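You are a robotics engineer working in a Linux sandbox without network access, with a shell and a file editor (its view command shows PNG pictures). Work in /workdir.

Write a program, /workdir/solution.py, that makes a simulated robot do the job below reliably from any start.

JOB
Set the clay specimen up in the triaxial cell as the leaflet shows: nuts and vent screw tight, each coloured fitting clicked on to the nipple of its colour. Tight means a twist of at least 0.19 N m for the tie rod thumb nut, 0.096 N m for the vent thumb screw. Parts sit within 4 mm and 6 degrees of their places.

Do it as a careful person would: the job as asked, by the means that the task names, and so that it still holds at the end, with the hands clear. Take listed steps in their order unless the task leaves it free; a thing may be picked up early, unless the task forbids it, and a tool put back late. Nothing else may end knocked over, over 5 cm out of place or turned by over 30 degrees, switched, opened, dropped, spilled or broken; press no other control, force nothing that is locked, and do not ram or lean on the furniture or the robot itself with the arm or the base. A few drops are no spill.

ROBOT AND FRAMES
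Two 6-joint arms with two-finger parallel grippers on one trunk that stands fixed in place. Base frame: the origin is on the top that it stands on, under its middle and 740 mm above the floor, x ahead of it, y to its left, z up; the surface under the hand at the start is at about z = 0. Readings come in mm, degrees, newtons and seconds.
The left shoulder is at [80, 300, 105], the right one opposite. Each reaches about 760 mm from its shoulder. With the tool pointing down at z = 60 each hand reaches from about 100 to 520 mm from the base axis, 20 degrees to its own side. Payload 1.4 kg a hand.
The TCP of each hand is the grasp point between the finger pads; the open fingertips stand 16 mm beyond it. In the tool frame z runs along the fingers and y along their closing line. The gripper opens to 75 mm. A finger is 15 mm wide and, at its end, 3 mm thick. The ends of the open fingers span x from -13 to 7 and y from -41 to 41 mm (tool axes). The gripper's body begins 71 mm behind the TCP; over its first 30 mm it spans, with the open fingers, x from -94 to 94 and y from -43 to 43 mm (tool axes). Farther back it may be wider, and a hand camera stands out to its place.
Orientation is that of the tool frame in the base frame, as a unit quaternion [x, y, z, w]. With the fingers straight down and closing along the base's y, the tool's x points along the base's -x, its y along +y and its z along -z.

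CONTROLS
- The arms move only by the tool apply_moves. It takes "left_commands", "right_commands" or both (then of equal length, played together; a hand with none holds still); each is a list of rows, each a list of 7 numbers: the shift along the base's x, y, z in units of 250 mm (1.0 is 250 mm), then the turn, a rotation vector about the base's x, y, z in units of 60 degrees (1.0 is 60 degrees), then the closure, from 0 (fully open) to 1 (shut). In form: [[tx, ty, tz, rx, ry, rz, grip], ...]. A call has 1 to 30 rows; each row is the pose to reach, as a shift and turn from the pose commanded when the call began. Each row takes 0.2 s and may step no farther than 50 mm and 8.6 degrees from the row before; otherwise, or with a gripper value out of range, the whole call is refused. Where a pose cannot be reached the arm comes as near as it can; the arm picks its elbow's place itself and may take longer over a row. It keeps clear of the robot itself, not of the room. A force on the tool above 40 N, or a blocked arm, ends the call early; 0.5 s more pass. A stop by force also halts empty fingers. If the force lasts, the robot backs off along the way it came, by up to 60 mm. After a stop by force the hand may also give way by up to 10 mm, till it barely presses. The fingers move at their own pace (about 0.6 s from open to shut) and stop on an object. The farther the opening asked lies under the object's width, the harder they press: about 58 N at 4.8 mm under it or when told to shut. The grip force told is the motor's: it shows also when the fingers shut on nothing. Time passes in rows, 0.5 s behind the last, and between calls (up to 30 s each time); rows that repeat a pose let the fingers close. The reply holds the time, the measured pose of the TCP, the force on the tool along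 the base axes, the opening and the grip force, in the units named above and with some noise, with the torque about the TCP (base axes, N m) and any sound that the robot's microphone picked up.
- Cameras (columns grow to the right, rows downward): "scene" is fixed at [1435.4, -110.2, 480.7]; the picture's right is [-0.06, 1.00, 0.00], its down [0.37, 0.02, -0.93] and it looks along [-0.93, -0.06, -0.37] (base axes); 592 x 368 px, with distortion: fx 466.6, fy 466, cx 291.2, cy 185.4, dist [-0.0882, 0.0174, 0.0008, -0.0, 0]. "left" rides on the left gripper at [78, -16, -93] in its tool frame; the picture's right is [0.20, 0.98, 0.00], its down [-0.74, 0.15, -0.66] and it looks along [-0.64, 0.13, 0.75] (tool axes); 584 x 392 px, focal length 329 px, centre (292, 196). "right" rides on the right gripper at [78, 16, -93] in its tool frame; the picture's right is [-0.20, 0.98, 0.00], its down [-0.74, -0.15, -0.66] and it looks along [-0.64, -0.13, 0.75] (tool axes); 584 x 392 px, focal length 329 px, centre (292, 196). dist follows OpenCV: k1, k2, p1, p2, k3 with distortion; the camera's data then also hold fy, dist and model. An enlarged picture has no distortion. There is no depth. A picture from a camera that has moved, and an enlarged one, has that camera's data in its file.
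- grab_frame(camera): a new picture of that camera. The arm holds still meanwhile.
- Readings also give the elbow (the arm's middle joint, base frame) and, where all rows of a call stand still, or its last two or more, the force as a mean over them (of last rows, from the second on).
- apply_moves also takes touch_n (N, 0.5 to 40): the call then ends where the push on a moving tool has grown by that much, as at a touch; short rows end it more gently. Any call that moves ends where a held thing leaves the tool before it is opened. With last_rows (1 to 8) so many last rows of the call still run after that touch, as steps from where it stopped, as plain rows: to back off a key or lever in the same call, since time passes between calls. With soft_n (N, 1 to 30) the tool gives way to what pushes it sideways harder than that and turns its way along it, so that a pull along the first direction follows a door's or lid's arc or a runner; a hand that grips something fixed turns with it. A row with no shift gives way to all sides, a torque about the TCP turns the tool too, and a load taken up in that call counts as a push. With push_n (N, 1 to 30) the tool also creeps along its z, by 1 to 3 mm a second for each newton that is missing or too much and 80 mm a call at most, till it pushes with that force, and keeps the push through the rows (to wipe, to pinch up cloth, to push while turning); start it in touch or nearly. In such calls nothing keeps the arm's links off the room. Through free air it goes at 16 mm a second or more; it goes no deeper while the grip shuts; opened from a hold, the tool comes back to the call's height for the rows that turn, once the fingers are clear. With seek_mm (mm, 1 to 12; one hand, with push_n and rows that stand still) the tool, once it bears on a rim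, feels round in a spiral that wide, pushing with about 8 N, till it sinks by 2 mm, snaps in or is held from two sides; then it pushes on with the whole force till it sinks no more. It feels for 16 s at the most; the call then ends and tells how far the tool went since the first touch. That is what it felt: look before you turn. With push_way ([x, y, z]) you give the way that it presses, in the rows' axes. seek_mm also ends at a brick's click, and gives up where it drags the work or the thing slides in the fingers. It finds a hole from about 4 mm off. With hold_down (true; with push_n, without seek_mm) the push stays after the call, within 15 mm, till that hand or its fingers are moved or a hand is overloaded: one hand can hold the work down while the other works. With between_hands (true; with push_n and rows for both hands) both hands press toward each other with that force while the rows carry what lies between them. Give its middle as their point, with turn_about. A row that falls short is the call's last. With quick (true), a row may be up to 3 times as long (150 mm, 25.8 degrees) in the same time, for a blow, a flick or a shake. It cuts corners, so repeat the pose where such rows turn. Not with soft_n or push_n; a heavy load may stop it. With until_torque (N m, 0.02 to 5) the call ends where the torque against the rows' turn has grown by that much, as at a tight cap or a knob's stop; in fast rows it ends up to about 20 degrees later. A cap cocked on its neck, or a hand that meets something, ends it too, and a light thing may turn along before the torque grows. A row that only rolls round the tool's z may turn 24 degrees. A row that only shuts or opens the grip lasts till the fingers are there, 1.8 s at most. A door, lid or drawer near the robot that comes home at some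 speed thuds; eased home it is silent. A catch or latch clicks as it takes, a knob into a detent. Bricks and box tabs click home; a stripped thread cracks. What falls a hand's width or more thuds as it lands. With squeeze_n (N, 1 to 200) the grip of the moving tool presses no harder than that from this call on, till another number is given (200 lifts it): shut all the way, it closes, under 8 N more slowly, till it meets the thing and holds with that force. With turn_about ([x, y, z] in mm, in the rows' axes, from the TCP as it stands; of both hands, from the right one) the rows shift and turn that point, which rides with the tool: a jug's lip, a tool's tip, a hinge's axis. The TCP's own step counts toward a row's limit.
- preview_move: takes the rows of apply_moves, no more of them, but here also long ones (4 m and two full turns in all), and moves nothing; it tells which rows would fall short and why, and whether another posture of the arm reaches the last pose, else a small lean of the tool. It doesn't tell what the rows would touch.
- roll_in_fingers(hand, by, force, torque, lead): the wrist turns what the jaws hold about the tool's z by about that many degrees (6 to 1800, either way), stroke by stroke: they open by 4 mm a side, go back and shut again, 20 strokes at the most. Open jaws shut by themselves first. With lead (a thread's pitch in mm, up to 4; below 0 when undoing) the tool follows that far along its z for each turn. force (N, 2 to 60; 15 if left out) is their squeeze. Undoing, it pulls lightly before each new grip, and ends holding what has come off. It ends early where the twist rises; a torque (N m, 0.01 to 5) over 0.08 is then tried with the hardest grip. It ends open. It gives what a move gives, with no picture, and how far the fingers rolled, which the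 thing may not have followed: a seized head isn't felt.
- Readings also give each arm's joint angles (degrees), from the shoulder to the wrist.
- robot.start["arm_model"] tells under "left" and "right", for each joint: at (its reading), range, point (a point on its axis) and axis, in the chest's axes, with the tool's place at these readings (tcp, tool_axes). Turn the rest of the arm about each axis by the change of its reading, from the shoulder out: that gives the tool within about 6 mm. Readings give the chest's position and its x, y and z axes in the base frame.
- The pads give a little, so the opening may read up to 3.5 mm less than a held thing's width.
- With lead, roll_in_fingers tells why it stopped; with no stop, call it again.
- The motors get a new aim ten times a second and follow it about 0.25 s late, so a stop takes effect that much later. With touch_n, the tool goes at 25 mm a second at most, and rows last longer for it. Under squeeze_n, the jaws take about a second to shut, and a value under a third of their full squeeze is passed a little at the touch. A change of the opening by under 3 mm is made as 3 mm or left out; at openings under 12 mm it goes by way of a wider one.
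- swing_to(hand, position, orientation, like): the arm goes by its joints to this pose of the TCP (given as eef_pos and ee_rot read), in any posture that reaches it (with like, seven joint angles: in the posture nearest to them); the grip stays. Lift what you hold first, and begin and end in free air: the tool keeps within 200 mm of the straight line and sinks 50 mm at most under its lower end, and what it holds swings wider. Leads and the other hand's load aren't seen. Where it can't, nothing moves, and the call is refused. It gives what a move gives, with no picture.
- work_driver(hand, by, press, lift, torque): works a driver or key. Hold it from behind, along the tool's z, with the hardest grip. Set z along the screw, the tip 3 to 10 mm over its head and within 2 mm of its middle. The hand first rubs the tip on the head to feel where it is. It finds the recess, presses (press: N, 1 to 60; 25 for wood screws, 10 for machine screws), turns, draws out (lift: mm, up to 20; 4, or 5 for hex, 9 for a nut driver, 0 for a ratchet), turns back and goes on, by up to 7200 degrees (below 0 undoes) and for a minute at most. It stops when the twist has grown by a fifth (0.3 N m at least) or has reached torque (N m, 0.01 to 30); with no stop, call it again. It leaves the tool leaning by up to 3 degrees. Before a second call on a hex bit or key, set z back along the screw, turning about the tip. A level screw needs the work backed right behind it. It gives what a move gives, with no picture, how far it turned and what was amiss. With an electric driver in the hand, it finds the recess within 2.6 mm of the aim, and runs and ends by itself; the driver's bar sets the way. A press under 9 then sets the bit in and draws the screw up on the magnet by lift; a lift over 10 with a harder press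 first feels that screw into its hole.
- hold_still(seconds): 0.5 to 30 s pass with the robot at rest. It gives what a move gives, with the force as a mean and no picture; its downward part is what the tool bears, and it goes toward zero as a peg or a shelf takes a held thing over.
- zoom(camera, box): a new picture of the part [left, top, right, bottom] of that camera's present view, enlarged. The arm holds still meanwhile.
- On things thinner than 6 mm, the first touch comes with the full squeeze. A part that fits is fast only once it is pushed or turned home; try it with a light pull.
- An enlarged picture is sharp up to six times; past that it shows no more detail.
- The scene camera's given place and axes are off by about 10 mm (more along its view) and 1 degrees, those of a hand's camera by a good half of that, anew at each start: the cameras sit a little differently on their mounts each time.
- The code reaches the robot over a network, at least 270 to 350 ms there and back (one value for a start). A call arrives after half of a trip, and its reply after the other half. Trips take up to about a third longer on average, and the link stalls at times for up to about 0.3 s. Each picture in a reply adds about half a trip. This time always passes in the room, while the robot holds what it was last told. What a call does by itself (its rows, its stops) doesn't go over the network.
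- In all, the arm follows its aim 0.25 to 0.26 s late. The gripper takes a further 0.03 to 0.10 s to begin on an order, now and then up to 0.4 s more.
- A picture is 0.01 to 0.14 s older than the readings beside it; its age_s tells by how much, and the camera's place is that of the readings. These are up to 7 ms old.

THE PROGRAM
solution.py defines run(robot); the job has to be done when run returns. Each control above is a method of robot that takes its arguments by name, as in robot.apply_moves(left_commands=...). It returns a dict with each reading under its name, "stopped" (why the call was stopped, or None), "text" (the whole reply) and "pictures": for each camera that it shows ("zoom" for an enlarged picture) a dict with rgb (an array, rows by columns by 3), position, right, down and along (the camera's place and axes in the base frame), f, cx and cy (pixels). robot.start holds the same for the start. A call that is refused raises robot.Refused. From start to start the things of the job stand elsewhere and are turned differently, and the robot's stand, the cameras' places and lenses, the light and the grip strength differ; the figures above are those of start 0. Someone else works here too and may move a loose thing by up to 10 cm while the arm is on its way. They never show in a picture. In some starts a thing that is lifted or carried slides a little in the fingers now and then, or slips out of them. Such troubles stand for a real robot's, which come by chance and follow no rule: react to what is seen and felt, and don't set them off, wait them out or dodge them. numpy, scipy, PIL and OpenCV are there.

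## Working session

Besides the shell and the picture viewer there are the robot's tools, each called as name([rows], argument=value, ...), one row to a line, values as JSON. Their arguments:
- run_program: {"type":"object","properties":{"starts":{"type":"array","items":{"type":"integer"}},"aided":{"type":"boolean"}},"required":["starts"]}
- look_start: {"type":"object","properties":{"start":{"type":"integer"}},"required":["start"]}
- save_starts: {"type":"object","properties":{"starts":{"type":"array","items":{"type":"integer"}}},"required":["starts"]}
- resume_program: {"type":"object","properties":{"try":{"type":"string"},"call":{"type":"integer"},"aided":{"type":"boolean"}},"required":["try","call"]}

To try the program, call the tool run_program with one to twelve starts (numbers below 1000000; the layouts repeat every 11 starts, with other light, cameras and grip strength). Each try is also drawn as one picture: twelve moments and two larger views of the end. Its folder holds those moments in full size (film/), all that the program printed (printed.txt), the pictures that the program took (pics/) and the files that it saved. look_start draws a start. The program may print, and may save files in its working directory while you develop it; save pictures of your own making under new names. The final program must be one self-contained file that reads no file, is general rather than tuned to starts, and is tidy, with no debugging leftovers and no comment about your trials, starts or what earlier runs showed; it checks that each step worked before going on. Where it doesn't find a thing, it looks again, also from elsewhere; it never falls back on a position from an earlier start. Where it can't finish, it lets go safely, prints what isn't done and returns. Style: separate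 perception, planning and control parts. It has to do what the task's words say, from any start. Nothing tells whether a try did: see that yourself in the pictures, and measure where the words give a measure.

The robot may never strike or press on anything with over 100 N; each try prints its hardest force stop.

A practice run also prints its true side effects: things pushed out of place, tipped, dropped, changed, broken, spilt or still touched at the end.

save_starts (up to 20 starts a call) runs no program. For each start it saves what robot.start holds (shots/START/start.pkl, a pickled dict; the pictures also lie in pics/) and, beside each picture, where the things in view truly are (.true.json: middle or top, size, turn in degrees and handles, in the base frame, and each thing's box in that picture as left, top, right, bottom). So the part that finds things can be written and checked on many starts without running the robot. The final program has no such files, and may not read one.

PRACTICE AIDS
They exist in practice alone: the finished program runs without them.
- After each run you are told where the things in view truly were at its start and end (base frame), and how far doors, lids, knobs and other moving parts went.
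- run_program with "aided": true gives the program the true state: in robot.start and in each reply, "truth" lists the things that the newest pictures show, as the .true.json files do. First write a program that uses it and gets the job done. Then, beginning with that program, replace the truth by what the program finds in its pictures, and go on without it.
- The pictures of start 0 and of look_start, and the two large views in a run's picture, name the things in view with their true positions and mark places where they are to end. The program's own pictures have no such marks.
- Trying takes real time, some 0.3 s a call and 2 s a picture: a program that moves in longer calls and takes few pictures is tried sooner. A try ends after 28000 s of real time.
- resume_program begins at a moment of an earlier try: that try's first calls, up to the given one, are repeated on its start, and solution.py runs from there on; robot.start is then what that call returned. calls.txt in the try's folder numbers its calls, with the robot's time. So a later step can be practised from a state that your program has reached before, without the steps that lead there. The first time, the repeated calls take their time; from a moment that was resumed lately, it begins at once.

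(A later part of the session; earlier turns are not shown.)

```bash
cd /workdir; cat src/g_tasks.py; cat dev/dry2.py
```

```text
# =====================================================================================
# Planning: grips, places and viewpoints (azimuths and tilts in degrees)
# =====================================================================================
CORNER = np.array([6.2, 0.0, 15.4])  # of the pads, in the tool's frame: the lowest point of a tilted hand
AZIMUTHS = np.arange(-180, 180, 6.0)
STROKE = 114.0


def tool_at(point, azimuth, tilt):
    """The tool's pose with the pads' corner at a point."""
    return Pose(aim(azimuth, tilt), point) @ Pose(None, -CORNER)


def ahead(tool):
    """The level direction in which the fingers point."""
    return unit(np.cross(tool.rot[:, 1], UP))


def raised(tool, back, up):
    return tool.shifted(UP * up - back * ahead(tool))


class Grip(NamedTuple):
    """One way of gripping a body."""
    body: Body
    azimuth: float
    tilt: float
    side: int = 0

    @property
    def point(self):
        hold = HOLDS[self.body.name]
        return self.body.pose(hold.at) + hold.low * UP + self.side * hold.off * heading((self.azimuth + 90) * DEG)

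    @property
    def held(self):
        return self.tool().inverse() @ self.body.pose

    def tool(self, share=0.0):
        """The tool's pose at the grip, or this share of the way out to where it looks from."""
        clear = max(32, self.body.shape.bounds[1][2] - HOLDS[self.body.name].low + 16)
        return raised(tool_at(self.point, self.azimuth, self.tilt), 15 * share, clear * share)


class Seat(Frame):
    """Where a part's foot is to go.

    `way` lists points (back, up) of its way in. A `keyed` part has to be turned as the seat is.
    `gate` is the direction from the seat's x axis in which the hand has to come in between the rods.
    """

    def __init__(self, local, parent=None, way=((0, 0), (0, 30)), keyed=False, gate=None):
        super().__init__(local, parent)
        self.way, self.keyed, self.gate = way, keyed, gate

    def azimuths(self, held):
        if self.keyed:
            return [(self.pose.yaw + bearing(held.inverse().rot[:, 1])) / DEG - 90]
        return AZIMUTHS if self.gate is None else [self.pose.yaw / DEG + self.gate]

    def tool(self, held, azimuth, back=0.0, up=0.0):
        """The tool's pose that has the part upright on its way to the seat."""
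        choices, hand = self.azimuths(held), held.inverse()
        azimuth = choices[0] if len(choices) == 1 else azimuth
        return raised(upright(self.pose.pos, (azimuth + 90) * DEG - bearing(hand.rot[:, 1])) @ hand, back, up)


class Planner:
    """Chooses how the arms go about a step. It moves nothing."""

    def __init__(self, bodies, arms):
        self.bodies, self.arms = bodies, arms
        self.table, self.parked = None, []

    def named(self, name):
        return next(body for body in self.bodies if body.name == name)

    def mark_table(self):
        """The table reaches at least as far as the things that stand on it."""
        points = np.vstack([body.pose(body.shape.skin) for body in self.bodies])
        self.table = ConvexHull(points[points[:, 2] < 10, :2]).equations

    def inland(self, points):
        return -(points[..., :2] @ self.table[:, :2].T + self.table[:, 2]).max(axis=-1)

    def clearance(self, points, without):
        return np.min([body.shape.distance(body.pose.inverse()(points)) for body in self.bodies if body not in without],
                      axis=0)

    def space(self, arm, opening, without=(), by_hand=()):
        """The room for the hand alone, as if the other arm were away."""
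        return Space(arm.model, [body for body in self.bodies if body not in without], opening, by_hand=by_hand)

    def surroundings(self, arm, more=()):
        """The room for the arm as it is, with its load."""
        things = [body for body in self.bodies if arm.load not in body.chain()]
        return Space(arm.model, [*things, *more], arm.opening, arm.load and (arm.load.shape, arm.held))

    def route(self, arm, goal, margin):
        """A way to a posture, past the other arm, or None."""
        space = self.surroundings(arm, [body for other in self.arms if other is not arm
                                        for body in (other.palm, *other.links)])
        if space.gap(goal, 30) < self.surroundings(arm).gap(goal, 30):
            return None
        return space.route(arm.posture, goal, margin) or space.route(arm.posture, goal, margin / 2)

    def seat_space(self, arm, body, seat):
        without = [body] + (seat.parent.family(self.bodies) if seat.gate is not None else [])
        return self.space(arm, HOLDS[body.name].width + 10, without, [None])

    @staticmethod
    def way_in(space, seat, held):
        """The ease and the azimuth of the best way to a seat."""
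        return max((space.ease(seat.tool(held, azimuth, *point) for point in seat.way), azimuth)
                   for azimuth in seat.azimuths(held))

    def azimuth(self, arm, seat):
        ease, azimuth = self.way_in(self.seat_space(arm, arm.load, seat), seat, arm.held)
        if ease < 0 and len(seat.azimuths(arm.held)) > 1:
            raise Trouble(f'the {arm.load.name} cannot go to its seat as it is held')
        return azimuth

    def grips(self, arm, body):
        """For each tilt and side, the grips that the arm can take on a body, with their ease."""
        hold = HOLDS[body.name]
        space = self.space(arm, hold.opening, by_hand=[None, body, body.parent])
        for tilt in hold.tilts:
            for side in (1, -1) if hold.off else (0,):
                grips = [Grip(body, azimuth, tilt, side) for azimuth in AZIMUTHS]
                rated = [(space.ease(map(grip.tool, (0, 1))), grip) for grip in grips]
                yield sorted((pair for pair in rated if pair[0] > 0), key=lambda pair: -pair[0])

    def grip(self, arm, body, seats):
        """The ease, the grip and the seat with which a body is best brought to one of the seats."""
        best, spaces = (0.0, None, None), [self.seat_space(arm, body, seat) for seat in seats]
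        for rated in self.grips(arm, body):
            for rank, (seat, space) in enumerate(zip(seats, spaces)):
                for taking, grip in rated if seat.keyed else rated[:1]:
                    if taking * 0.95 ** rank > best[0]:
                        giving = self.way_in(space, seat, grip.held)[0]
                        ease = min(taking, giving) * (0.9 + 0.1 * max(taking, giving)) * 0.95 ** rank
                        best = max(best, (ease, grip, seat), key=lambda choice: choice[0])
            if best[0] > 0.72:
                break
        return best

    def parking(self, arm, body, count=6):
        """Free places on the table, the one that is least in the arm's way first."""
        radius, _, height = body.shape.bounds[1]
        root, base, rest = arm_root(arm.side) * (1, 1, 0), self.named('base').pose, self.named('rest').pose
        pulled = rest.shifted(130 * unit(root - rest.pos))
        goals = [base.pos, base(70 * heading(30 * DEG)), *pulled([(90, 0, 0), (-90, 0, 0)]), *rest([(70, 0, 0), (0, 0, 0)]),
                 *(other.pose.pos for other in (self.named('head'), *self.parked) if other is not body)]
        lanes = np.vstack([np.linspace(goal, goal + unit(root - goal) * min(150 + 3 * height, norm(root - goal)), 25)
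                           for goal in np.multiply(goals, (1, 1, 0))])
        spots = grid(np.arange(150, 750, 15), np.arange(-500, 400, 15), 0)
        reach = np.linalg.norm(spots - root, axis=1)
        merit = (np.minimum(self.clearance(spots + 4 * UP, [body]) - radius, 75) * 2
                 + np.minimum(np.linalg.norm(spots[:, None] - lanes, axis=2).min(axis=1) - radius, 70 + height / 2)
                 - np.abs(reach - 490) / 4 - np.linalg.norm(spots - body.pose.pos, axis=1) / 30)
        merit[self.inland(spots) < radius] = -np.inf
        seats = []
        for _ in range(count):
            spot = spots[merit.argmax()]
            merit[np.linalg.norm(spots - spot, axis=1) < 50] = -np.inf
            seats.append(Seat(upright(spot)))
        return seats

    def slide(self, arm, rest, goals, worth=lambda: 1.0):
        """The grip and the goal for sliding the rest to one of the goals, the earlier the better.

        `worth` rates a goal while the rest stands there.
        """
        start, family, post = rest.pose, rest.family(self.bodies), Pose(None, HOLDS['rest'].at)
        grips = sorted((pair for rated in self.grips(arm, rest) for pair in rated), key=lambda pair: -pair[0])
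        space, best = self.space(arm, HOLDS['rest'].width, family, [None]), (0.0, None, None)
        for rank, goal in enumerate(goals):
            keen = 0.98 ** rank
            if not grips or best[0] > 0.8 * min(grips[0][0], 0.9) * keen:
                break
            path = [between(start @ post, goal @ post, share) @ post.inverse() for share in (1, 0.5, 0.25, 0.75)]
            if self.clearance(np.vstack([pose(rest.shape.skin) for pose in path]), family).min() < 12:
                continue
            rest.place(goal)
            limit = worth()
            rest.place(start)
            for taking, grip in grips:
                if min(taking, limit) * keen > best[0] * 1.05:
                    ease = min(taking, limit, space.ease(pose @ grip.held.inverse() for pose in path)) * keen
                    best = max(best, (ease, grip, goal), key=lambda choice: choice[0])
        return best

    def slide_in(self, arm, rest):
        """A slide of the rest that brings all that it carries into easy reach."""
        root, loads = arm_root(arm.side) * (1, 1, 0), rest.family(self.bodies)[1:]
        way = unit(rest.pose.pos - root)
        reach = max(far for far in range(450, 760, 5)
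                    if arm.model.room(arm.model.solve(tool_at(root + far * way + 45 * UP, bearing(way) / DEG, 43))) > 16)
        post, ends = rest.pose(HOLDS['rest'].at), np.array([(90, 0, 0), (-90, 0, 0)])
        goals = [rest.pose.turned(UP * turn * DEG, post).shifted((x, y, 0))
                 for x, y, turn in grid(np.arange(-220, 1, 20), np.arange(-160, 121, 20), np.arange(-30, 61, 15))]
        goals = [goal for goal in goals if self.inland(goal(ends)).min() > 10
                 and max(norm((goal(load.local.pos) - root)[:2]) for load in loads) < reach]
        goals.sort(key=lambda goal: np.linalg.norm(goal(ends) - rest.pose(ends), axis=1).sum())

        def worth():
            space = self.space(arm, HOLDS['disc'].opening, by_hand=[None, rest, *loads])
            return min(max(space.ease(map(Grip(load, bearing(way) / DEG + turn, 43).tool, (0, 1)))
                           for turn in range(-45, 46, 15)) for load in loads)

        return self.slide(arm, rest, goals, worth)

    def slide_back(self, arm, rest, home):
        """A slide of the rest to where it stood, or as near to that as the arm gets."""
        inward, post = unit((arm_root(arm.side) - home.pos) * (1, 1, 0)), home(HOLDS['rest'].at)
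        goals = [home.turned(UP * turn * DEG, post).shifted(short * inward)
                 for short, turn in grid(np.arange(0, 46, 5), (0, 8, -8, 16))]
        goals = sorted((goal for goal in goals if apart(goal, home)[0] < 40), key=lambda goal: np.dot(apart(goal, home), (1, 1)))
        return self.slide(arm, rest, goals)

    def arc(self, arm, body):
        """The tilt and the two azimuths between which the hand has room to turn a screw."""
        hold, best = HOLDS[body.name], (0.0, None)
        space, corner = self.space(arm, hold.width + 12, [body]), body.pose.pos + hold.low * UP
        for tilt in range(46, 25, -4):
            eases = [space.ease(tool_at(corner - drop * UP, azimuth, tilt) for drop in (7, -2)) for azimuth in AZIMUTHS]
            for steps in range(5, int(STROKE / 6) + 1):
                least = np.min([np.roll(eases, -k) for k in range(steps + 1)], axis=0)
                merit, first = steps * min(least.max(), 0.25), AZIMUTHS[least.argmax()]
                best = max(best, (merit + 0.1 * least.max(), (tilt, first, first + 6 * steps)), key=lambda choice: choice[0])
        return best[1]

    def free_turn(self, arm, pose, axis):
        """Angles through which the hand can turn its load clockwise from a pose."""
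        space, turns = self.space(arm, arm.opening, [arm.load]), [0.0]
        while turns[-1] > -90 and space.ease([pose.turned((turns[-1] - 6) * DEG * UP, axis)]) > 0.05:
            turns.append(turns[-1] - 6)
        return turns

    def viewpoints(self, arm, point, turns=(-50, -25, 0, 25, 50), rolls=(-35, 0, 35)):
        """Postures, well clear of everything, from which the hand camera looks at a point."""
        space, mount, found = self.space(arm, FULL_OPENING), arm.camera.local, []
        for distance, tilt, turn, roll in grid((260, 340), (0, 12, 24, 36), turns, rolls):
            rot = aim(bearing(point - arm_root(arm.side)) / DEG + turn, tilt) @ rot_z(roll * DEG)
            pose = Pose(rot, point - rot @ mount(distance * unit([0, -0.25, 1])))
            posture = arm.model.solve(pose)
            if arm.model.room(posture) > 12 and space.gap(posture, 45) > 40 and SIDE_SIGN[arm.side] * pose.pos[1] < 150:
                found.append(posture)
        return found

    def calibration(self, arm, count=6):
        """The viewpoints of the base that tell the most about the arm's errors."""
        postures = self.viewpoints(arm, self.named('base').pose((0, -20, 50)))
        slopes = [arm.model.predict(posture, arm.model.factors(posture))[1] for posture in postures]
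        covariance, chosen = arm.model.covariance, []
        while slopes and len(chosen) < count:
            doubts = [rows @ covariance @ rows.T + ArmModel.SCATTER for rows in slopes]
            best = int(np.argmax(np.linalg.det(doubts)))
            rows = slopes.pop(best)
            covariance = covariance - covariance @ rows.T @ np.linalg.solve(doubts[best], rows @ covariance)
            chosen.append(postures.pop(best))
        return chosen

    def side_view(self, arm, point):
        """A posture from which the hand camera sees a point across the other arm's way of looking."""
        space, mount, best = self.space(arm, FULL_OPENING), arm.camera.local, (-np.inf, None)
        for side, height, turn, tilt in grid(np.arange(75, 131, 10), (-40, 0, 40), (0, 15, 30), np.arange(26, 57, 6)):
            rot = aim(side + 180 + turn, tilt)
            tool = Pose(rot, point + 340 * heading(side * DEG) + height * UP - rot @ mount.pos)
            across, down, along = (tool @ mount).inverse()(point)
            posture = arm.model.solve(tool)
            merit = min(arm.model.room(posture), 12) / 6 - abs(side - 95) / 30 - abs(across / along) + height / 200
            if merit > best[0] and -0.45 < down / along < -0.12 and arm.model.room(posture) > 4 and space.gap(posture, 40) > 30:
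                best = (merit, posture)
        return best[1]

    def aside(self, arm):
        """A posture in which the arm is out of the way."""
        space, sign = self.space(arm, FULL_OPENING), -SIDE_SIGN[arm.side]
        postures = [arm.model.solve(Pose(aim(sign * turn, 35), arm_root(arm.side) + 290 * heading(sign * turn * DEG) + 190 * UP))
                    for turn in (45, 30, 15, 0)]
        return max(postures, key=lambda posture: space.gap(posture, 70))
"""kinematic dry run of the whole job with surveyed worlds: python3 dry2.py [starts]"""
import sys,pickle,time,traceback,glob; sys.path.insert(0,'/workdir/dev')
import sol
from sol import *
np.set_printoptions(precision=1,suppress=True,linewidth=170)
M=pickle.load(open('/workdir/dev/models.pkl','rb'))
class Rb:
    class Refused(Exception): pass
    def __init__(s,st): s.start=pickle.load(open(f'/workdir/shots/{st%11}/start.pkl','rb')); s.t=0; s.calls=0
J=None; V='-v' in sys.argv
def play(a,aims,closures=None,**o):
    if not len(aims): return
    k=3 if o.get('quick') else 1; P=[tool_pose(a.side,q) for q in [a.aim]+list(aims)]
    for p,q in zip(P,P[1:]):
        d,t=apart(p,q); assert d<=50*k and t<=8.6*k,('row',d,t)
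    if closures: a.closure=closures[-1]
    a.aim=aims[-1]; a.robot.t+=len(aims)*.2+.9; a.robot.calls+=1
    a.joints=a.model.reading(a.wanted,a.weight,a.push); a.opening=75*(1-a.closure)
    if a.opening<1: a.opening=a.width if a.load else HOLDS[J.tgt.name].width-1.5
    a.heard='snap'; a.torque=np.array([0,0,.3]); a.locate()
Arm.play=play; Arm.pause=lambda a,s:None; Arm.resync=lambda a:None
for n in('look','in_hand','place_hand'): setattr(Sight,n,lambda *a,**k:True)
def find_again(s,a,b): raise Trouble('find_again '+b.name)
Skills.find_again=find_again
def wrap_(cls,name,show):
    f=getattr(cls,name)
    def g(s,*a,**k):
        r=f(s,*a,**k); show(s,a,r); return r
    setattr(cls,name,g)
OUT=[]
def gs(r): return 'NONE' if r[1] is None else f'{r[0]:.2f} az{r[1].azimuth:.0f} t{r[1].tilt}'+(f' s{r[1].side}' if r[1].side else '')
wrap_(Planner,'grip',lambda s,a,r:OUT.append(gs(r)+(f' @{r[2].pose.pos[:2].round()}' if r[2] and not r[2].parent else '')))
wrap_(Planner,'slide',lambda s,a,r:OUT.append(gs(r)+(f' {a[1].pose.pos[:2].round()},{a[1].pose.yaw/DEG:.0f}->{r[2].pos[:2].round()},{r[2].yaw/DEG:.0f}' if r[2] else '')))
wrap_(Planner,'azimuth',lambda s,a,r:OUT.append(f'->az{r:.0f}'))
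wrap_(Planner,'arc',lambda s,a,r:OUT.append(f'arc{r and tuple(map(int,r))}'))
wrap_(Planner,'side_view',lambda s,a,r:OUT.append('EYE'+('none' if r is None else str(a[0].model.chain(r)[0].pos.round()) if V else '')))
wrap_(Skills,'stand_aside',lambda s,a,r:OUT.append('aside'))
co=Skills.close_on
def close_on(s,a,g): s.tgt=g.body; return co(s,a,g)
Skills.close_on=close_on
st=Skills.straddle
def straddle(s,a,b): s.tgt=b; return st(s,a,b)
Skills.straddle=straddle
def setup(s):
    global J
    rb=Rb(s); J=Job(rb); W,cam,_=pickle.load(open(f'/workdir/dev/sw{s}.pkl','rb'))
    for b in W: b.shape=SHAPES[b.name]
    J.sight.bodies+=W
    for a in(J.left,J.right): a.model,a.camera.local=M[s,a.side]; a.locate(); a.wanted=a.posture
    J.plan.mark_table(); J.rest_home=J.plan.named('rest').pose; J.stand_aside(J.right); OUT.clear(); return J
if __name__=='__main__':
  for s in [int(x) for x in sys.argv[1:] if x[0]!='-'] or range(11,22):
    J=setup(s); T=time.process_time(); print('== layout',s%11)
    for name,*step in J.steps()[1:]:
        t=time.process_time(); OUT.clear(); err=''
        try: step[0](*step[1:])
        except Trouble as e: err='!!! '+str(e)
        except Exception: traceback.print_exc(); err='!!! crash'
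        if V or err or '-p' in sys.argv: print(f'  {name}: {time.process_time()-t:.0f}s',*OUT,err,flush=True)
        if err: break
    else: J.withdraw()
    print('  cpu',round(time.process_time()-T),'sim',round(J.right.robot.t),'calls',J.right.robot.calls,flush=True)
```

```bash
cd /workdir; cat src/h_arm.py src/i_skills.py
```

```text
# =====================================================================================
# Control: one arm
# =====================================================================================
class Stopped(Trouble):
    """The robot ended a move early."""


class Slipped(Trouble):
    """The part has left the fingers."""


class Arm:
    """Moves one arm to true poses and keeps the frames of its links and hand up to date.

    The joints are springs, so a force is made by aiming past the wanted posture.
    """
    PLAY = np.array([0.13, 0.05, 0.05, 0.05, 0.05, 0.05])
    STIFFNESS = np.array([80.0, 80, 80, 10, 10, 10]) * DEG
    FRICTION = np.array([0.15, 0.4, 0.15, 0.25, 0.25, 0.15])
    RELUCTANCE = np.array([1.0, 2.0, 1.3, 0.35, 0.35, 0.2])

    def __init__(self, robot, side):
        self.robot, self.side = robot, side
        self.model = ArmModel(side)
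        self.hand = Frame(Pose())
        self.camera, self.grasp = Frame(camera_mount(side), self.hand), Frame(Pose(), self.hand)
        self.fingers = [Body('finger', FINGERS[sign], Pose(), self.hand) for sign in FINGERS]
        self.palm = Body('palm', PALMS[side], Pose(), self.hand)
        self.links = [Body('link', shape, Pose()) for shape in LINKS]
        self.load, self.width, self.weight = None, 0.0, 0.0
        self.push, self.bias, self.slack = np.zeros(6), np.zeros(6), np.zeros(6)
        self.closure, self.joints, self.heard = 0.0, None, ''
        self.note(robot.start)
        self.aim, self.wanted, self.in_step = self.joints, self.posture, False

    def note(self, reply):
        """Takes in the readings of a reply."""
        def value(name):
            return np.array(reply[f'{self.side}_{name}'], float)

        self.read = Pose(Rotation.from_quat(value('ee_rot')).as_matrix(), value('eef_pos'))
        joints = np.delete(value('joint angles'), 2)
        rough = tool_pose(self.side, joints)
        slopes = tool_slopes(self.side, joints) / ArmModel.UNITS[:, None]
        miss = np.r_[self.read.pos - rough.pos, turn_of(self.read.rot @ rough.rot.T) / DEG]
        joints += np.linalg.solve(slopes.T @ slopes + np.eye(6), slopes.T @ miss)
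        if self.joints is not None:
            self.slack = np.clip(self.slack + (joints - self.joints) / self.PLAY, -1, 1)
        self.joints, self.text = joints, reply.get('text', '')
        self.heard += ''.join(line for line in self.text.splitlines() if line.startswith('heard'))
        self.torque, self.opening = value('ft_torque'), float(value('gripper_width'))
        for finger, sign in zip(self.fingers, FINGERS):
            finger.local = Pose(None, (0, sign * self.opening / 2, 0))
        self.locate()

    def locate(self):
        self.factors = self.model.factors(self.joints, self.slack, self.weight, self.push)
        self.posture = self.model.true_joints(self.joints, self.factors)
        self.hand.local, points, _ = self.model.chain(self.posture)
        for link, start, end in zip(self.links, points[1:], points[2:]):
            link.local = Pose(rot_of(turn_between(UP, end - start)), start)

    def forget(self):
        """Drops the last picture's correction of the hand's frame."""
        self.model.trim = Pose()
        self.locate()

    def believe(self):
        """Keeps the correction that a fit made to the hand's frame, for the moves nearby."""
        self.model.trim = Pose()
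        self.model.trim = self.model.chain(self.posture)[0].inverse() @ self.pose

    @property
    def pose(self):
        return self.hand.local

    @property
    def held(self):
        """The load's pose in the tool's frame."""
        return self.grasp.local @ self.load.local

    @property
    def point(self):
        """The load's foot, or else the pads' lower corner, in the tool's frame."""
        return self.held(HOLDS[self.load.name].at) if self.load else CORNER

    def play(self, aims, closures=None, **options):
        """Plays joint aims as rows."""
        closures = [self.closure] * len(aims) if closures is None else closures
        for first in range(0, len(aims), 30):
            start, rows = tool_pose(self.side, self.aim), []
            for joints, self.closure in zip(aims[first:first + 30], closures[first:]):
                pose = tool_pose(self.side, joints)
                rows.append([*((pose.pos - start.pos) / 250), *(turn_of(pose.rot @ start.rot.T) / (60 * DEG)),
                             self.closure])
            reply = self.robot.apply_moves(**{self.side + '_commands': rows}, **options)
            self.note(reply)
            self.aim = joints
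            stopped = reply.get('stopped') or 'out of reach' in self.text and 'a pose was out of reach'
            if stopped:
                self.aim, self.wanted, self.in_step = self.joints, self.posture, False
                self.push, self.bias = np.zeros(6), np.zeros(6)
                self.pause(1.0)
                raise Stopped(stopped)
            self.feel_load()

    def pause(self, seconds):
        self.note(self.robot.hold_still(seconds=seconds))
        self.feel_load()

    def feel_load(self):
        if self.load and self.opening < self.width - min(3, self.width / 2):
            raise Slipped(f'the {self.part_with(None).name} slipped out of the fingers')

    def paced(self, aims, pace):
        """Rows about `pace` millimetres apart that lead from the present aim through the given ones."""
        way = [self.aim]
        for joints in aims:
            way += list(np.linspace(way[-1], joints, 2 + int(np.abs(joints - way[-1]).max() / 1.5))[1:])
        poses = [tool_pose(self.side, joints) for joints in way]
        marks = np.cumsum([0] + [max(distance, 5.5 * angle) + 1e-9 for distance, angle in map(apart, poses, poses[1:])])
        places = np.linspace(0, marks[-1], 2 + int(marks[-1] / pace))[1:]
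        return list(np.transpose([np.interp(places, marks, column) for column in np.transpose(way)]))

    def resync(self):
        """After a stop the robot's aim is unknown; a swing in free air sets it anew."""
        if not self.in_step:
            pose = tool_pose(self.side, self.joints)
            self.aim, self.in_step = self.joints, True
            self.note(self.robot.swing_to(hand=self.side, position=pose.pos.tolist(),
                                          orientation=Rotation.from_matrix(pose.rot).as_quat().tolist(),
                                          like=np.insert(self.joints, 2, 0).tolist()))

    def aim_for(self, posture):
        """The aim at which the arm stands in a true posture, bearing its load and its push."""
        middle = self.held(self.load.shape.middle) if self.load else CORNER
        burden = levers(self.side, posture, middle)[:, 2] * 9.81 * self.weight
        return self.model.reading(posture, self.weight, self.push) + (burden + self.push) / self.STIFFNESS + self.bias

    def postures(self, poses):
        found = [self.model.solve(pose) for pose in poses]
        if min(map(self.model.room, found)) < -6:
            raise Trouble(f'the {self.side} arm does not reach that far')
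        return found

    def follow(self, postures, pace, hold=0):
        """Goes through true postures, ending a little past the last to make up for friction."""
        self.bias, self.push, self.wanted = np.zeros(6), np.zeros(6), postures[-1]
        aims = [self.aim_for(posture) for posture in postures]
        self.bias = self.FRICTION * np.clip(aims[-1] - (aims[-2] if len(aims) > 1 else self.aim), -1, 1)
        rows = self.paced(aims[:-1] + [aims[-1] + self.bias], pace)
        self.play(rows + rows[-1:] * hold)

    def line(self, pose, pace=12.0, hold=0):
        """Moves the tool in a straight line."""
        distance, angle = apart(self.pose, pose)
        shares = np.linspace(0, 1, 2 + int(max(distance, 5 * angle) / 10))[1:]
        self.follow(self.postures([between(self.pose, pose, share) for share in shares]), pace, hold)

    def steer(self, pose, height=0.4, lever=(8, 8, 3), point=None):
        """One step to a pose, leaning against the error that friction left in the last step.

        An error in height counts `height` times, and a turn by its `lever` in millimetres.
        """
        point = self.point if point is None else point
        wanted, weights = self.model.chain(self.wanted)[0], np.r_[1, 1, height, lever]
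        miss = weights * np.r_[wanted(point) - self.pose(point), turn_of(wanted.rot @ self.pose.rot.T)]
        slopes = weights[:, None] * tool_slopes(self.side, self.posture, point)
        step = np.linalg.solve(slopes.T @ slopes + np.diag(self.RELUCTANCE ** 2), slopes.T @ miss)
        self.bias, self.wanted = np.clip(self.bias + 0.6 * step, -2, 2), self.postures([pose])[0]
        self.play(self.paced([self.aim_for(self.wanted)], 10))

    def miss(self, pose):
        return pose(self.point) - self.pose(self.point)

    def settle(self, pose, within=0.8, tries=5, **weights):
        """Steers to a pose a few millimetres off and tells how far from it the arm stays."""
        for _ in range(tries):
            if norm(self.miss(pose) * (1, 1, 0.6)) < within:
                break
            self.steer(pose, **weights)
        return norm(self.miss(pose))

    def pressing(self, pose, force):
        """The aim at which the tool, if it is held up in this pose, presses down with this force."""
        self.wanted = self.postures([pose])[0]
        self.push = -force * levers(self.side, self.wanted, self.point)[:, 2]
        return self.aim_for(self.wanted)

    def press(self, pose, force, hold=1):
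        self.bias = np.zeros(6)
        rows = self.paced([self.pressing(pose, force)], 12)
        self.play(rows + rows[-1:] * hold)

    def grip(self, opening, squeeze=FULL_SQUEEZE, hold=3):
        self.closure = closure_for(opening)
        self.play([self.aim] * hold, squeeze_n=squeeze)

    def take(self, body, point):
        """Notes that the fingers have shut on a body at this point."""
        self.grasp.place(upright(point, bearing(ahead(self.pose))))
        body.attach(self.grasp)
        self.grasp.local.pos[1] = 0
        self.load, self.width, self.weight = body, self.opening, HOLDS[body.name].weight

    def part_with(self, parent):
        """Notes that the load now rests on a body, or on the table."""
        body, self.load, self.weight = self.load, None, 0.0
        body.attach(parent)
        return body


def closure_for(opening):
    return float(np.clip(1 - opening / FULL_OPENING, 0, 1))


# =====================================================================================
# Control: picking, placing, fitting and screwing
# =====================================================================================
class Skills:
    """What the two arms can do, by the planner's choices and checked by sight and touch."""

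    def __init__(self, robot):
        self.left, self.right = Arm(robot, 'left'), Arm(robot, 'right')
        self.sight = Sight(robot)
        self.plan = Planner(self.sight.bodies, (self.left, self.right))
        self.eye = None  # the left arm, while its camera watches the cell from the side

    def travel(self, arm, goal, margin=16, pace=36):
        """Takes an arm to a posture, round the things and the other arm."""
        for _ in range(3):
            if self.plan.surroundings(arm).gap(arm.posture, 5) < 4:
                arm.line(raised(arm.pose, 5, 14))
        arm.forget()
        route, other = self.plan.route(arm, goal, margin), self.left if arm is self.right else self.right
        if route is None and np.abs(other.posture - self.plan.aside(other)).max() > 5:
            self.stand_aside(other)
            route = self.plan.route(arm, goal, margin)
        if route is None:
            raise Trouble(f'there is no free way for the {arm.side} arm')
        self.eye = None if arm is self.eye else self.eye
        arm.resync()
        arm.follow(route, pace - 20 * arm.weight, hold=1)

    def go(self, arm, pose):
        arm.forget()
        self.travel(arm, arm.postures([pose])[0])

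    def stand_aside(self, arm):
        self.travel(arm, self.plan.aside(arm), 30, 42)

    def watch(self, point):
        """Has the left hand's camera watch a point from the side, where it can."""
        posture = None if self.eye else self.plan.side_view(self.left, point)
        if posture is not None:
            self.left.grip(FULL_OPENING, hold=1)
            self.travel(self.left, posture, 25)
            self.left.pause(1.5)
            self.sight.place_hand(self.left)
            self.eye = self.left

    def look(self, arm, point, half, target=None, doubt=STANDING):
        arm.pause(0.7)
        watched = self.eye and self.eye is not arm and point[2] > 150
        return self.sight.look(arm, point, half, target, doubt, self.eye if watched else None)

    def find_again(self, arm, body):
        """Looks for a body from one viewpoint after another, first nearby and then all over the table."""
        last, base = body.pose.pos * (1, 1, 0), self.plan.named('base').pose.pos
        arm.grip(FULL_OPENING, hold=1)
        for point, turn, reach in ((last, 0, 130), (last, 50, 170), (last, -50, 170), (base, 0, None), (base, 50, None)):
            for posture in self.plan.viewpoints(arm, point, (turn, turn / 2), (0,))[:1]:
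                self.travel(arm, posture, 25)
            arm.pause(0.7)
            if self.sight.search(arm, body, reach):
                return
        raise Trouble(f'the {body.name} is not to be seen standing anywhere')

    def fetch(self, arm, body, choose):
        """Picks a body up by the grip that `choose` plans, and gives the goal that was planned with it."""
        for attempt in range(4):
            if attempt:
                self.find_again(arm, body)
            _, grip, goal = choose()
            if grip and self.close_on(arm, grip):
                if HOLDS[body.name].lift:
                    arm.line(raised(arm.pose, 0, HOLDS[body.name].lift), 10, hold=1)
                    self.sight.in_hand(arm)
                return goal
        raise Trouble(f'the {body.name} could not be gripped')

    def close_on(self, arm, grip):
        body, hold = grip.body, HOLDS[grip.body.name]
        arm.grip(hold.opening, hold=2)
        self.go(arm, grip.tool(1))
        doubt = STANDING + spread(0, (0, 0, 1.5 * body.shape.turns))
        point = grip.point if body.shape.extent > 75 else body.middle
        if not self.look(arm, point, np.clip(body.shape.extent + 25, 45, 90), body, doubt):
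            return False
        arm.follow(arm.postures([grip.tool(share) for share in (0.9, 0.7, 0.5, 0.3, 0.1)]), 8)
        if arm.settle(grip.tool()) < 4:
            arm.grip(0, hold.squeeze, hold=6)
            if max(hold.width - 4.5, 1.2) < arm.opening < hold.width + 2:
                arm.take(body, grip.point)
                return True
            arm.grip(hold.opening)
        arm.line(grip.tool(1))
        return False

    def way_to(self, arm, seat):
        """A function that gives the tool's pose with the load a given way above and before its seat."""
        azimuth = self.plan.azimuth(arm, seat)
        return lambda up, back=0.0: seat.tool(arm.held, azimuth, back, up)

    def lower(self, arm, tool, force=2.0):
        """Sets the load down from a few millimetres up, and takes its weight off the arm."""
        arm.line(tool(7), 6)
        arm.settle(tool(6))
        for up in np.arange(4.5, -3, -1.5):
            arm.steer(tool(up), 0.4 * (up > 2))
        self.bear_down(arm, tool, force)

    @staticmethod
    def bear_down(arm, tool, force, within=4.0):
        arm.press(tool(0), force)
        if arm.miss(tool(0))[2] < -within:
            raise Trouble(f'the {arm.load.name} does not go down on its seat')
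        arm.weight = 0.0
        arm.press(tool(0), 0)

    @staticmethod
    def release(arm, seat, spread_by=12.0):
        """Opens the fingers from a load that is on its seat."""
        arm.grip(arm.width + spread_by)
        body = arm.part_with(seat.parent)
        body.place(upright((*body.pose.pos[:2], seat.pose.pos[2]), body.pose.yaw))
        return body

    @staticmethod
    def rise_from(arm, body):
        arm.line(raised(arm.pose, 0, body.shape.bounds[1][2] - HOLDS[body.name].low + 20), 10)

    def stand(self, arm, seat):
        """Stands the load on the table."""
        tool = self.way_to(arm, seat)
        self.go(arm, tool(24))
        self.sight.in_hand(arm)
        self.lower(arm, tool)
        self.rise_from(arm, self.release(arm, seat, 18))

    def stack(self, arm, seat):
        """Takes the load in between two rods, sets it down and draws the hand out again."""
        tool, rails = self.way_to(arm, seat), np.array([-60.0, 0, -60])
        self.go(arm, tool(11, 85))
        self.sight.in_hand(arm)
        arm.settle(tool(10, 85), 1.5)
        self.insist(self.look(arm, seat.pose.pos - 45 * ahead(arm.pose), 95), 'the cell')
        for back in (85, 85, *range(80, -1, -8)):
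            arm.steer(tool(10, back), point=rails)
        self.insist(self.look(arm, seat.pose.pos + 10 * UP, 60), 'the cell')
        self.lower(arm, tool)
        start = arm.pose
        self.release(arm, seat, HOLDS[arm.load.name].width + 2.5 - arm.width)
        for back, up in ((2, 3), (5, 6), (9, 9), (15, 12), (22, 15), (30, 18), (40, 18), (50, 18)):
            arm.steer(raised(start, back, up))
        arm.line(raised(start, 105, 22))

    def insert(self, arm, seat, tool, mouth, half=45, lever=(8, 8, 3)):
        """Starts the load on to or into its counterpart, which it meets `mouth` over the seat."""
        def sunk():
            return arm.miss(tool(mouth))[2] > 2.2

        for _ in range(4):
            for up in (10, 8, 8):
                arm.steer(tool(mouth + up), lever=lever)
            self.insist(self.look(arm, seat.pose.pos + (mouth + 5) * UP, half), 'the cell')
            for up in (7, 6, 5, 4, 3, 2, 1, 0, -1, -2, -3, -4.5, -6):
                arm.steer(tool(mouth + up), 0.4 * (up > 1), lever)
                if up < -2 and sunk():
                    return
            if self.feel_for_hole(arm, tool(mouth), sunk, 0.8 if seat.keyed else 6):
                return
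            arm.line(tool(mouth + 12), 6)
        raise Trouble(f'the {arm.load.name} does not go on')

    @staticmethod
    def feel_for_hole(arm, pose, sunk, twist):
        """Rubs the load round in widening circles, turning it to and fro, till it sinks."""
        for radius in (0, 1.5, 2.5, 3.5, 4.5):
            arm.play([arm.pressing(pose.turned(twist * DEG * np.sin(3 * angle) * UP, pose(arm.point))
                                   .shifted(radius * heading(angle)), 2.0) for angle in np.linspace(0, 2 * np.pi, 19)])
            if sunk():
                return True
        return False

    @staticmethod
    def descend(arm, tool, to, step=6.0, lever=(8, 8, 3)):
        """Slides the load down along what guides it."""
        arm.push, start = np.zeros(6), -arm.miss(tool(0))[2]
        for up in np.linspace(start, to, 2 + int(abs(start - to) / step))[1:]:
            arm.steer(tool(up), 0, lever)

    @staticmethod
    def click(arm, tool):
        """Presses the load home with harder and harder pushes, and tries it with a light pull."""
        arm.heard = ''
        for force in (16, 21, 26, 31, 37, 44):
            arm.press(tool(2), 10)
            light, rows = (arm.aim, arm.push), arm.paced([arm.pressing(tool(2), force)], 25)
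            arm.push = light[1]
            with suppress(Stopped):
                arm.play(rows + rows[-1:] * 2 + rows[-2::-1] + [light[0]])
            if 'snap' in arm.heard or 'click' in arm.heard:
                break
        arm.press(tool(0), 0)
        arm.press(tool(0), -2.5, hold=2)
        risen = -arm.miss(tool(0))[2]
        arm.press(tool(0), 0)
        if risen > 4.5:
            raise Trouble(f'the {arm.load.name} fitting does not click on')

    @staticmethod
    def swing(arm, body, tilt, start, end, step, force=0.0):
        """Aims that turn the hand about a screw's axis from one azimuth to another."""
        corner = body.pose.pos + HOLDS[body.name].low * UP
        azimuths = np.linspace(start, end, 1 + int(np.ceil(abs(end - start) / step)))[1:]
        arm.bias = np.zeros(6)
        return [arm.pressing(tool_at(corner, azimuth, tilt), force) for azimuth in azimuths]

    def straddle(self, arm, body):
        """Brings the open fingers round a screw, at the start of its widest stroke, which it gives."""
        arc = self.plan.arc(arm, body)
        if arc is None:
            raise Trouble(f'there is no room to turn the {body.name}')
        grip = Grip(body, arc[2], arc[0])
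        arm.grip(HOLDS[body.name].width + 13, hold=2)
        self.go(arm, grip.tool(0.8))
        self.gauge(arm, body)
        arm.follow(arm.postures([grip.tool(share) for share in (0.7, 0.5, 0.3, 0.1)]), 8)
        arm.settle(grip.tool(), 1.2)
        return arc

    def gauge(self, arm, body):
        self.insist(self.look(arm, body.middle, 45, body, spread((0.3, 0.3, 1.5), 0)), f'the {body.name}')

    def run_down(self, arm, body, seat, pitch, leave):
        """Turns a screw down, stroke by stroke, till it is `leave` millimetres from its seat; gives the stroke."""
        tilt, low, high = arc = self.straddle(arm, body)
        width, drop = HOLDS[body.name].width, pitch * (high - low) / 360
        pinch, stalls = 2.8, 0
        while stalls < 4:
            height = body.pose.pos[2] - seat.pose.pos[2]
            strokes = min(4, int((height - leave) / drop + 0.5))
            if strokes < 1:
                return arc
            for count in (min(strokes, 2), strokes - 2):
                turn, back = (self.swing(arm, body, tilt, *ends, 22) for ends in ((high, low), (low, high)))
                rows = back[-1:] + turn + turn[-1:] * 2 + back + back[-1:]
                closures = [closure_for(width - pinch)] * (len(turn) + 2) + [closure_for(width + 13)] * (len(back) + 2)
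                arm.play(rows * count, closures * count, quick=True)
                body.local = body.local.shifted(-max(count, 0) * drop * UP)
            self.gauge(arm, body)
            if height - (body.pose.pos[2] - seat.pose.pos[2]) < 0.3 * strokes * drop:
                if height < 1.2:
                    return arc
                pinch, stalls = pinch + 0.6, stalls + 1
        raise Trouble(f'the {body.name} does not run down its thread')

    def tighten(self, arm, body, arc, twist, squeeze):
        """Turns a screw that the open fingers are round till they slip on it with at least this twist."""
        tilt, low, high = arc
        low = max(low, high - 80)
        for _ in range(14):
            arm.grip(0, squeeze, hold=5)
            rows = self.swing(arm, body, tilt, high, low, 6)
            arm.play(rows + rows[-1:])
            felt = abs(arm.torque[2])
            arm.grip(HOLDS[body.name].width + 13, hold=2)
            if felt > twist:
                return
            squeeze *= 1.25 if felt > 0.6 * twist else 1
            arm.play(self.swing(arm, body, tilt, low, high, 7.5))
        raise Trouble(f'the {body.name} does not get tight')

    @staticmethod
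    def insist(seen, what):
        if not seen:
            raise Trouble(f'{what} is not seen where it should be')
```

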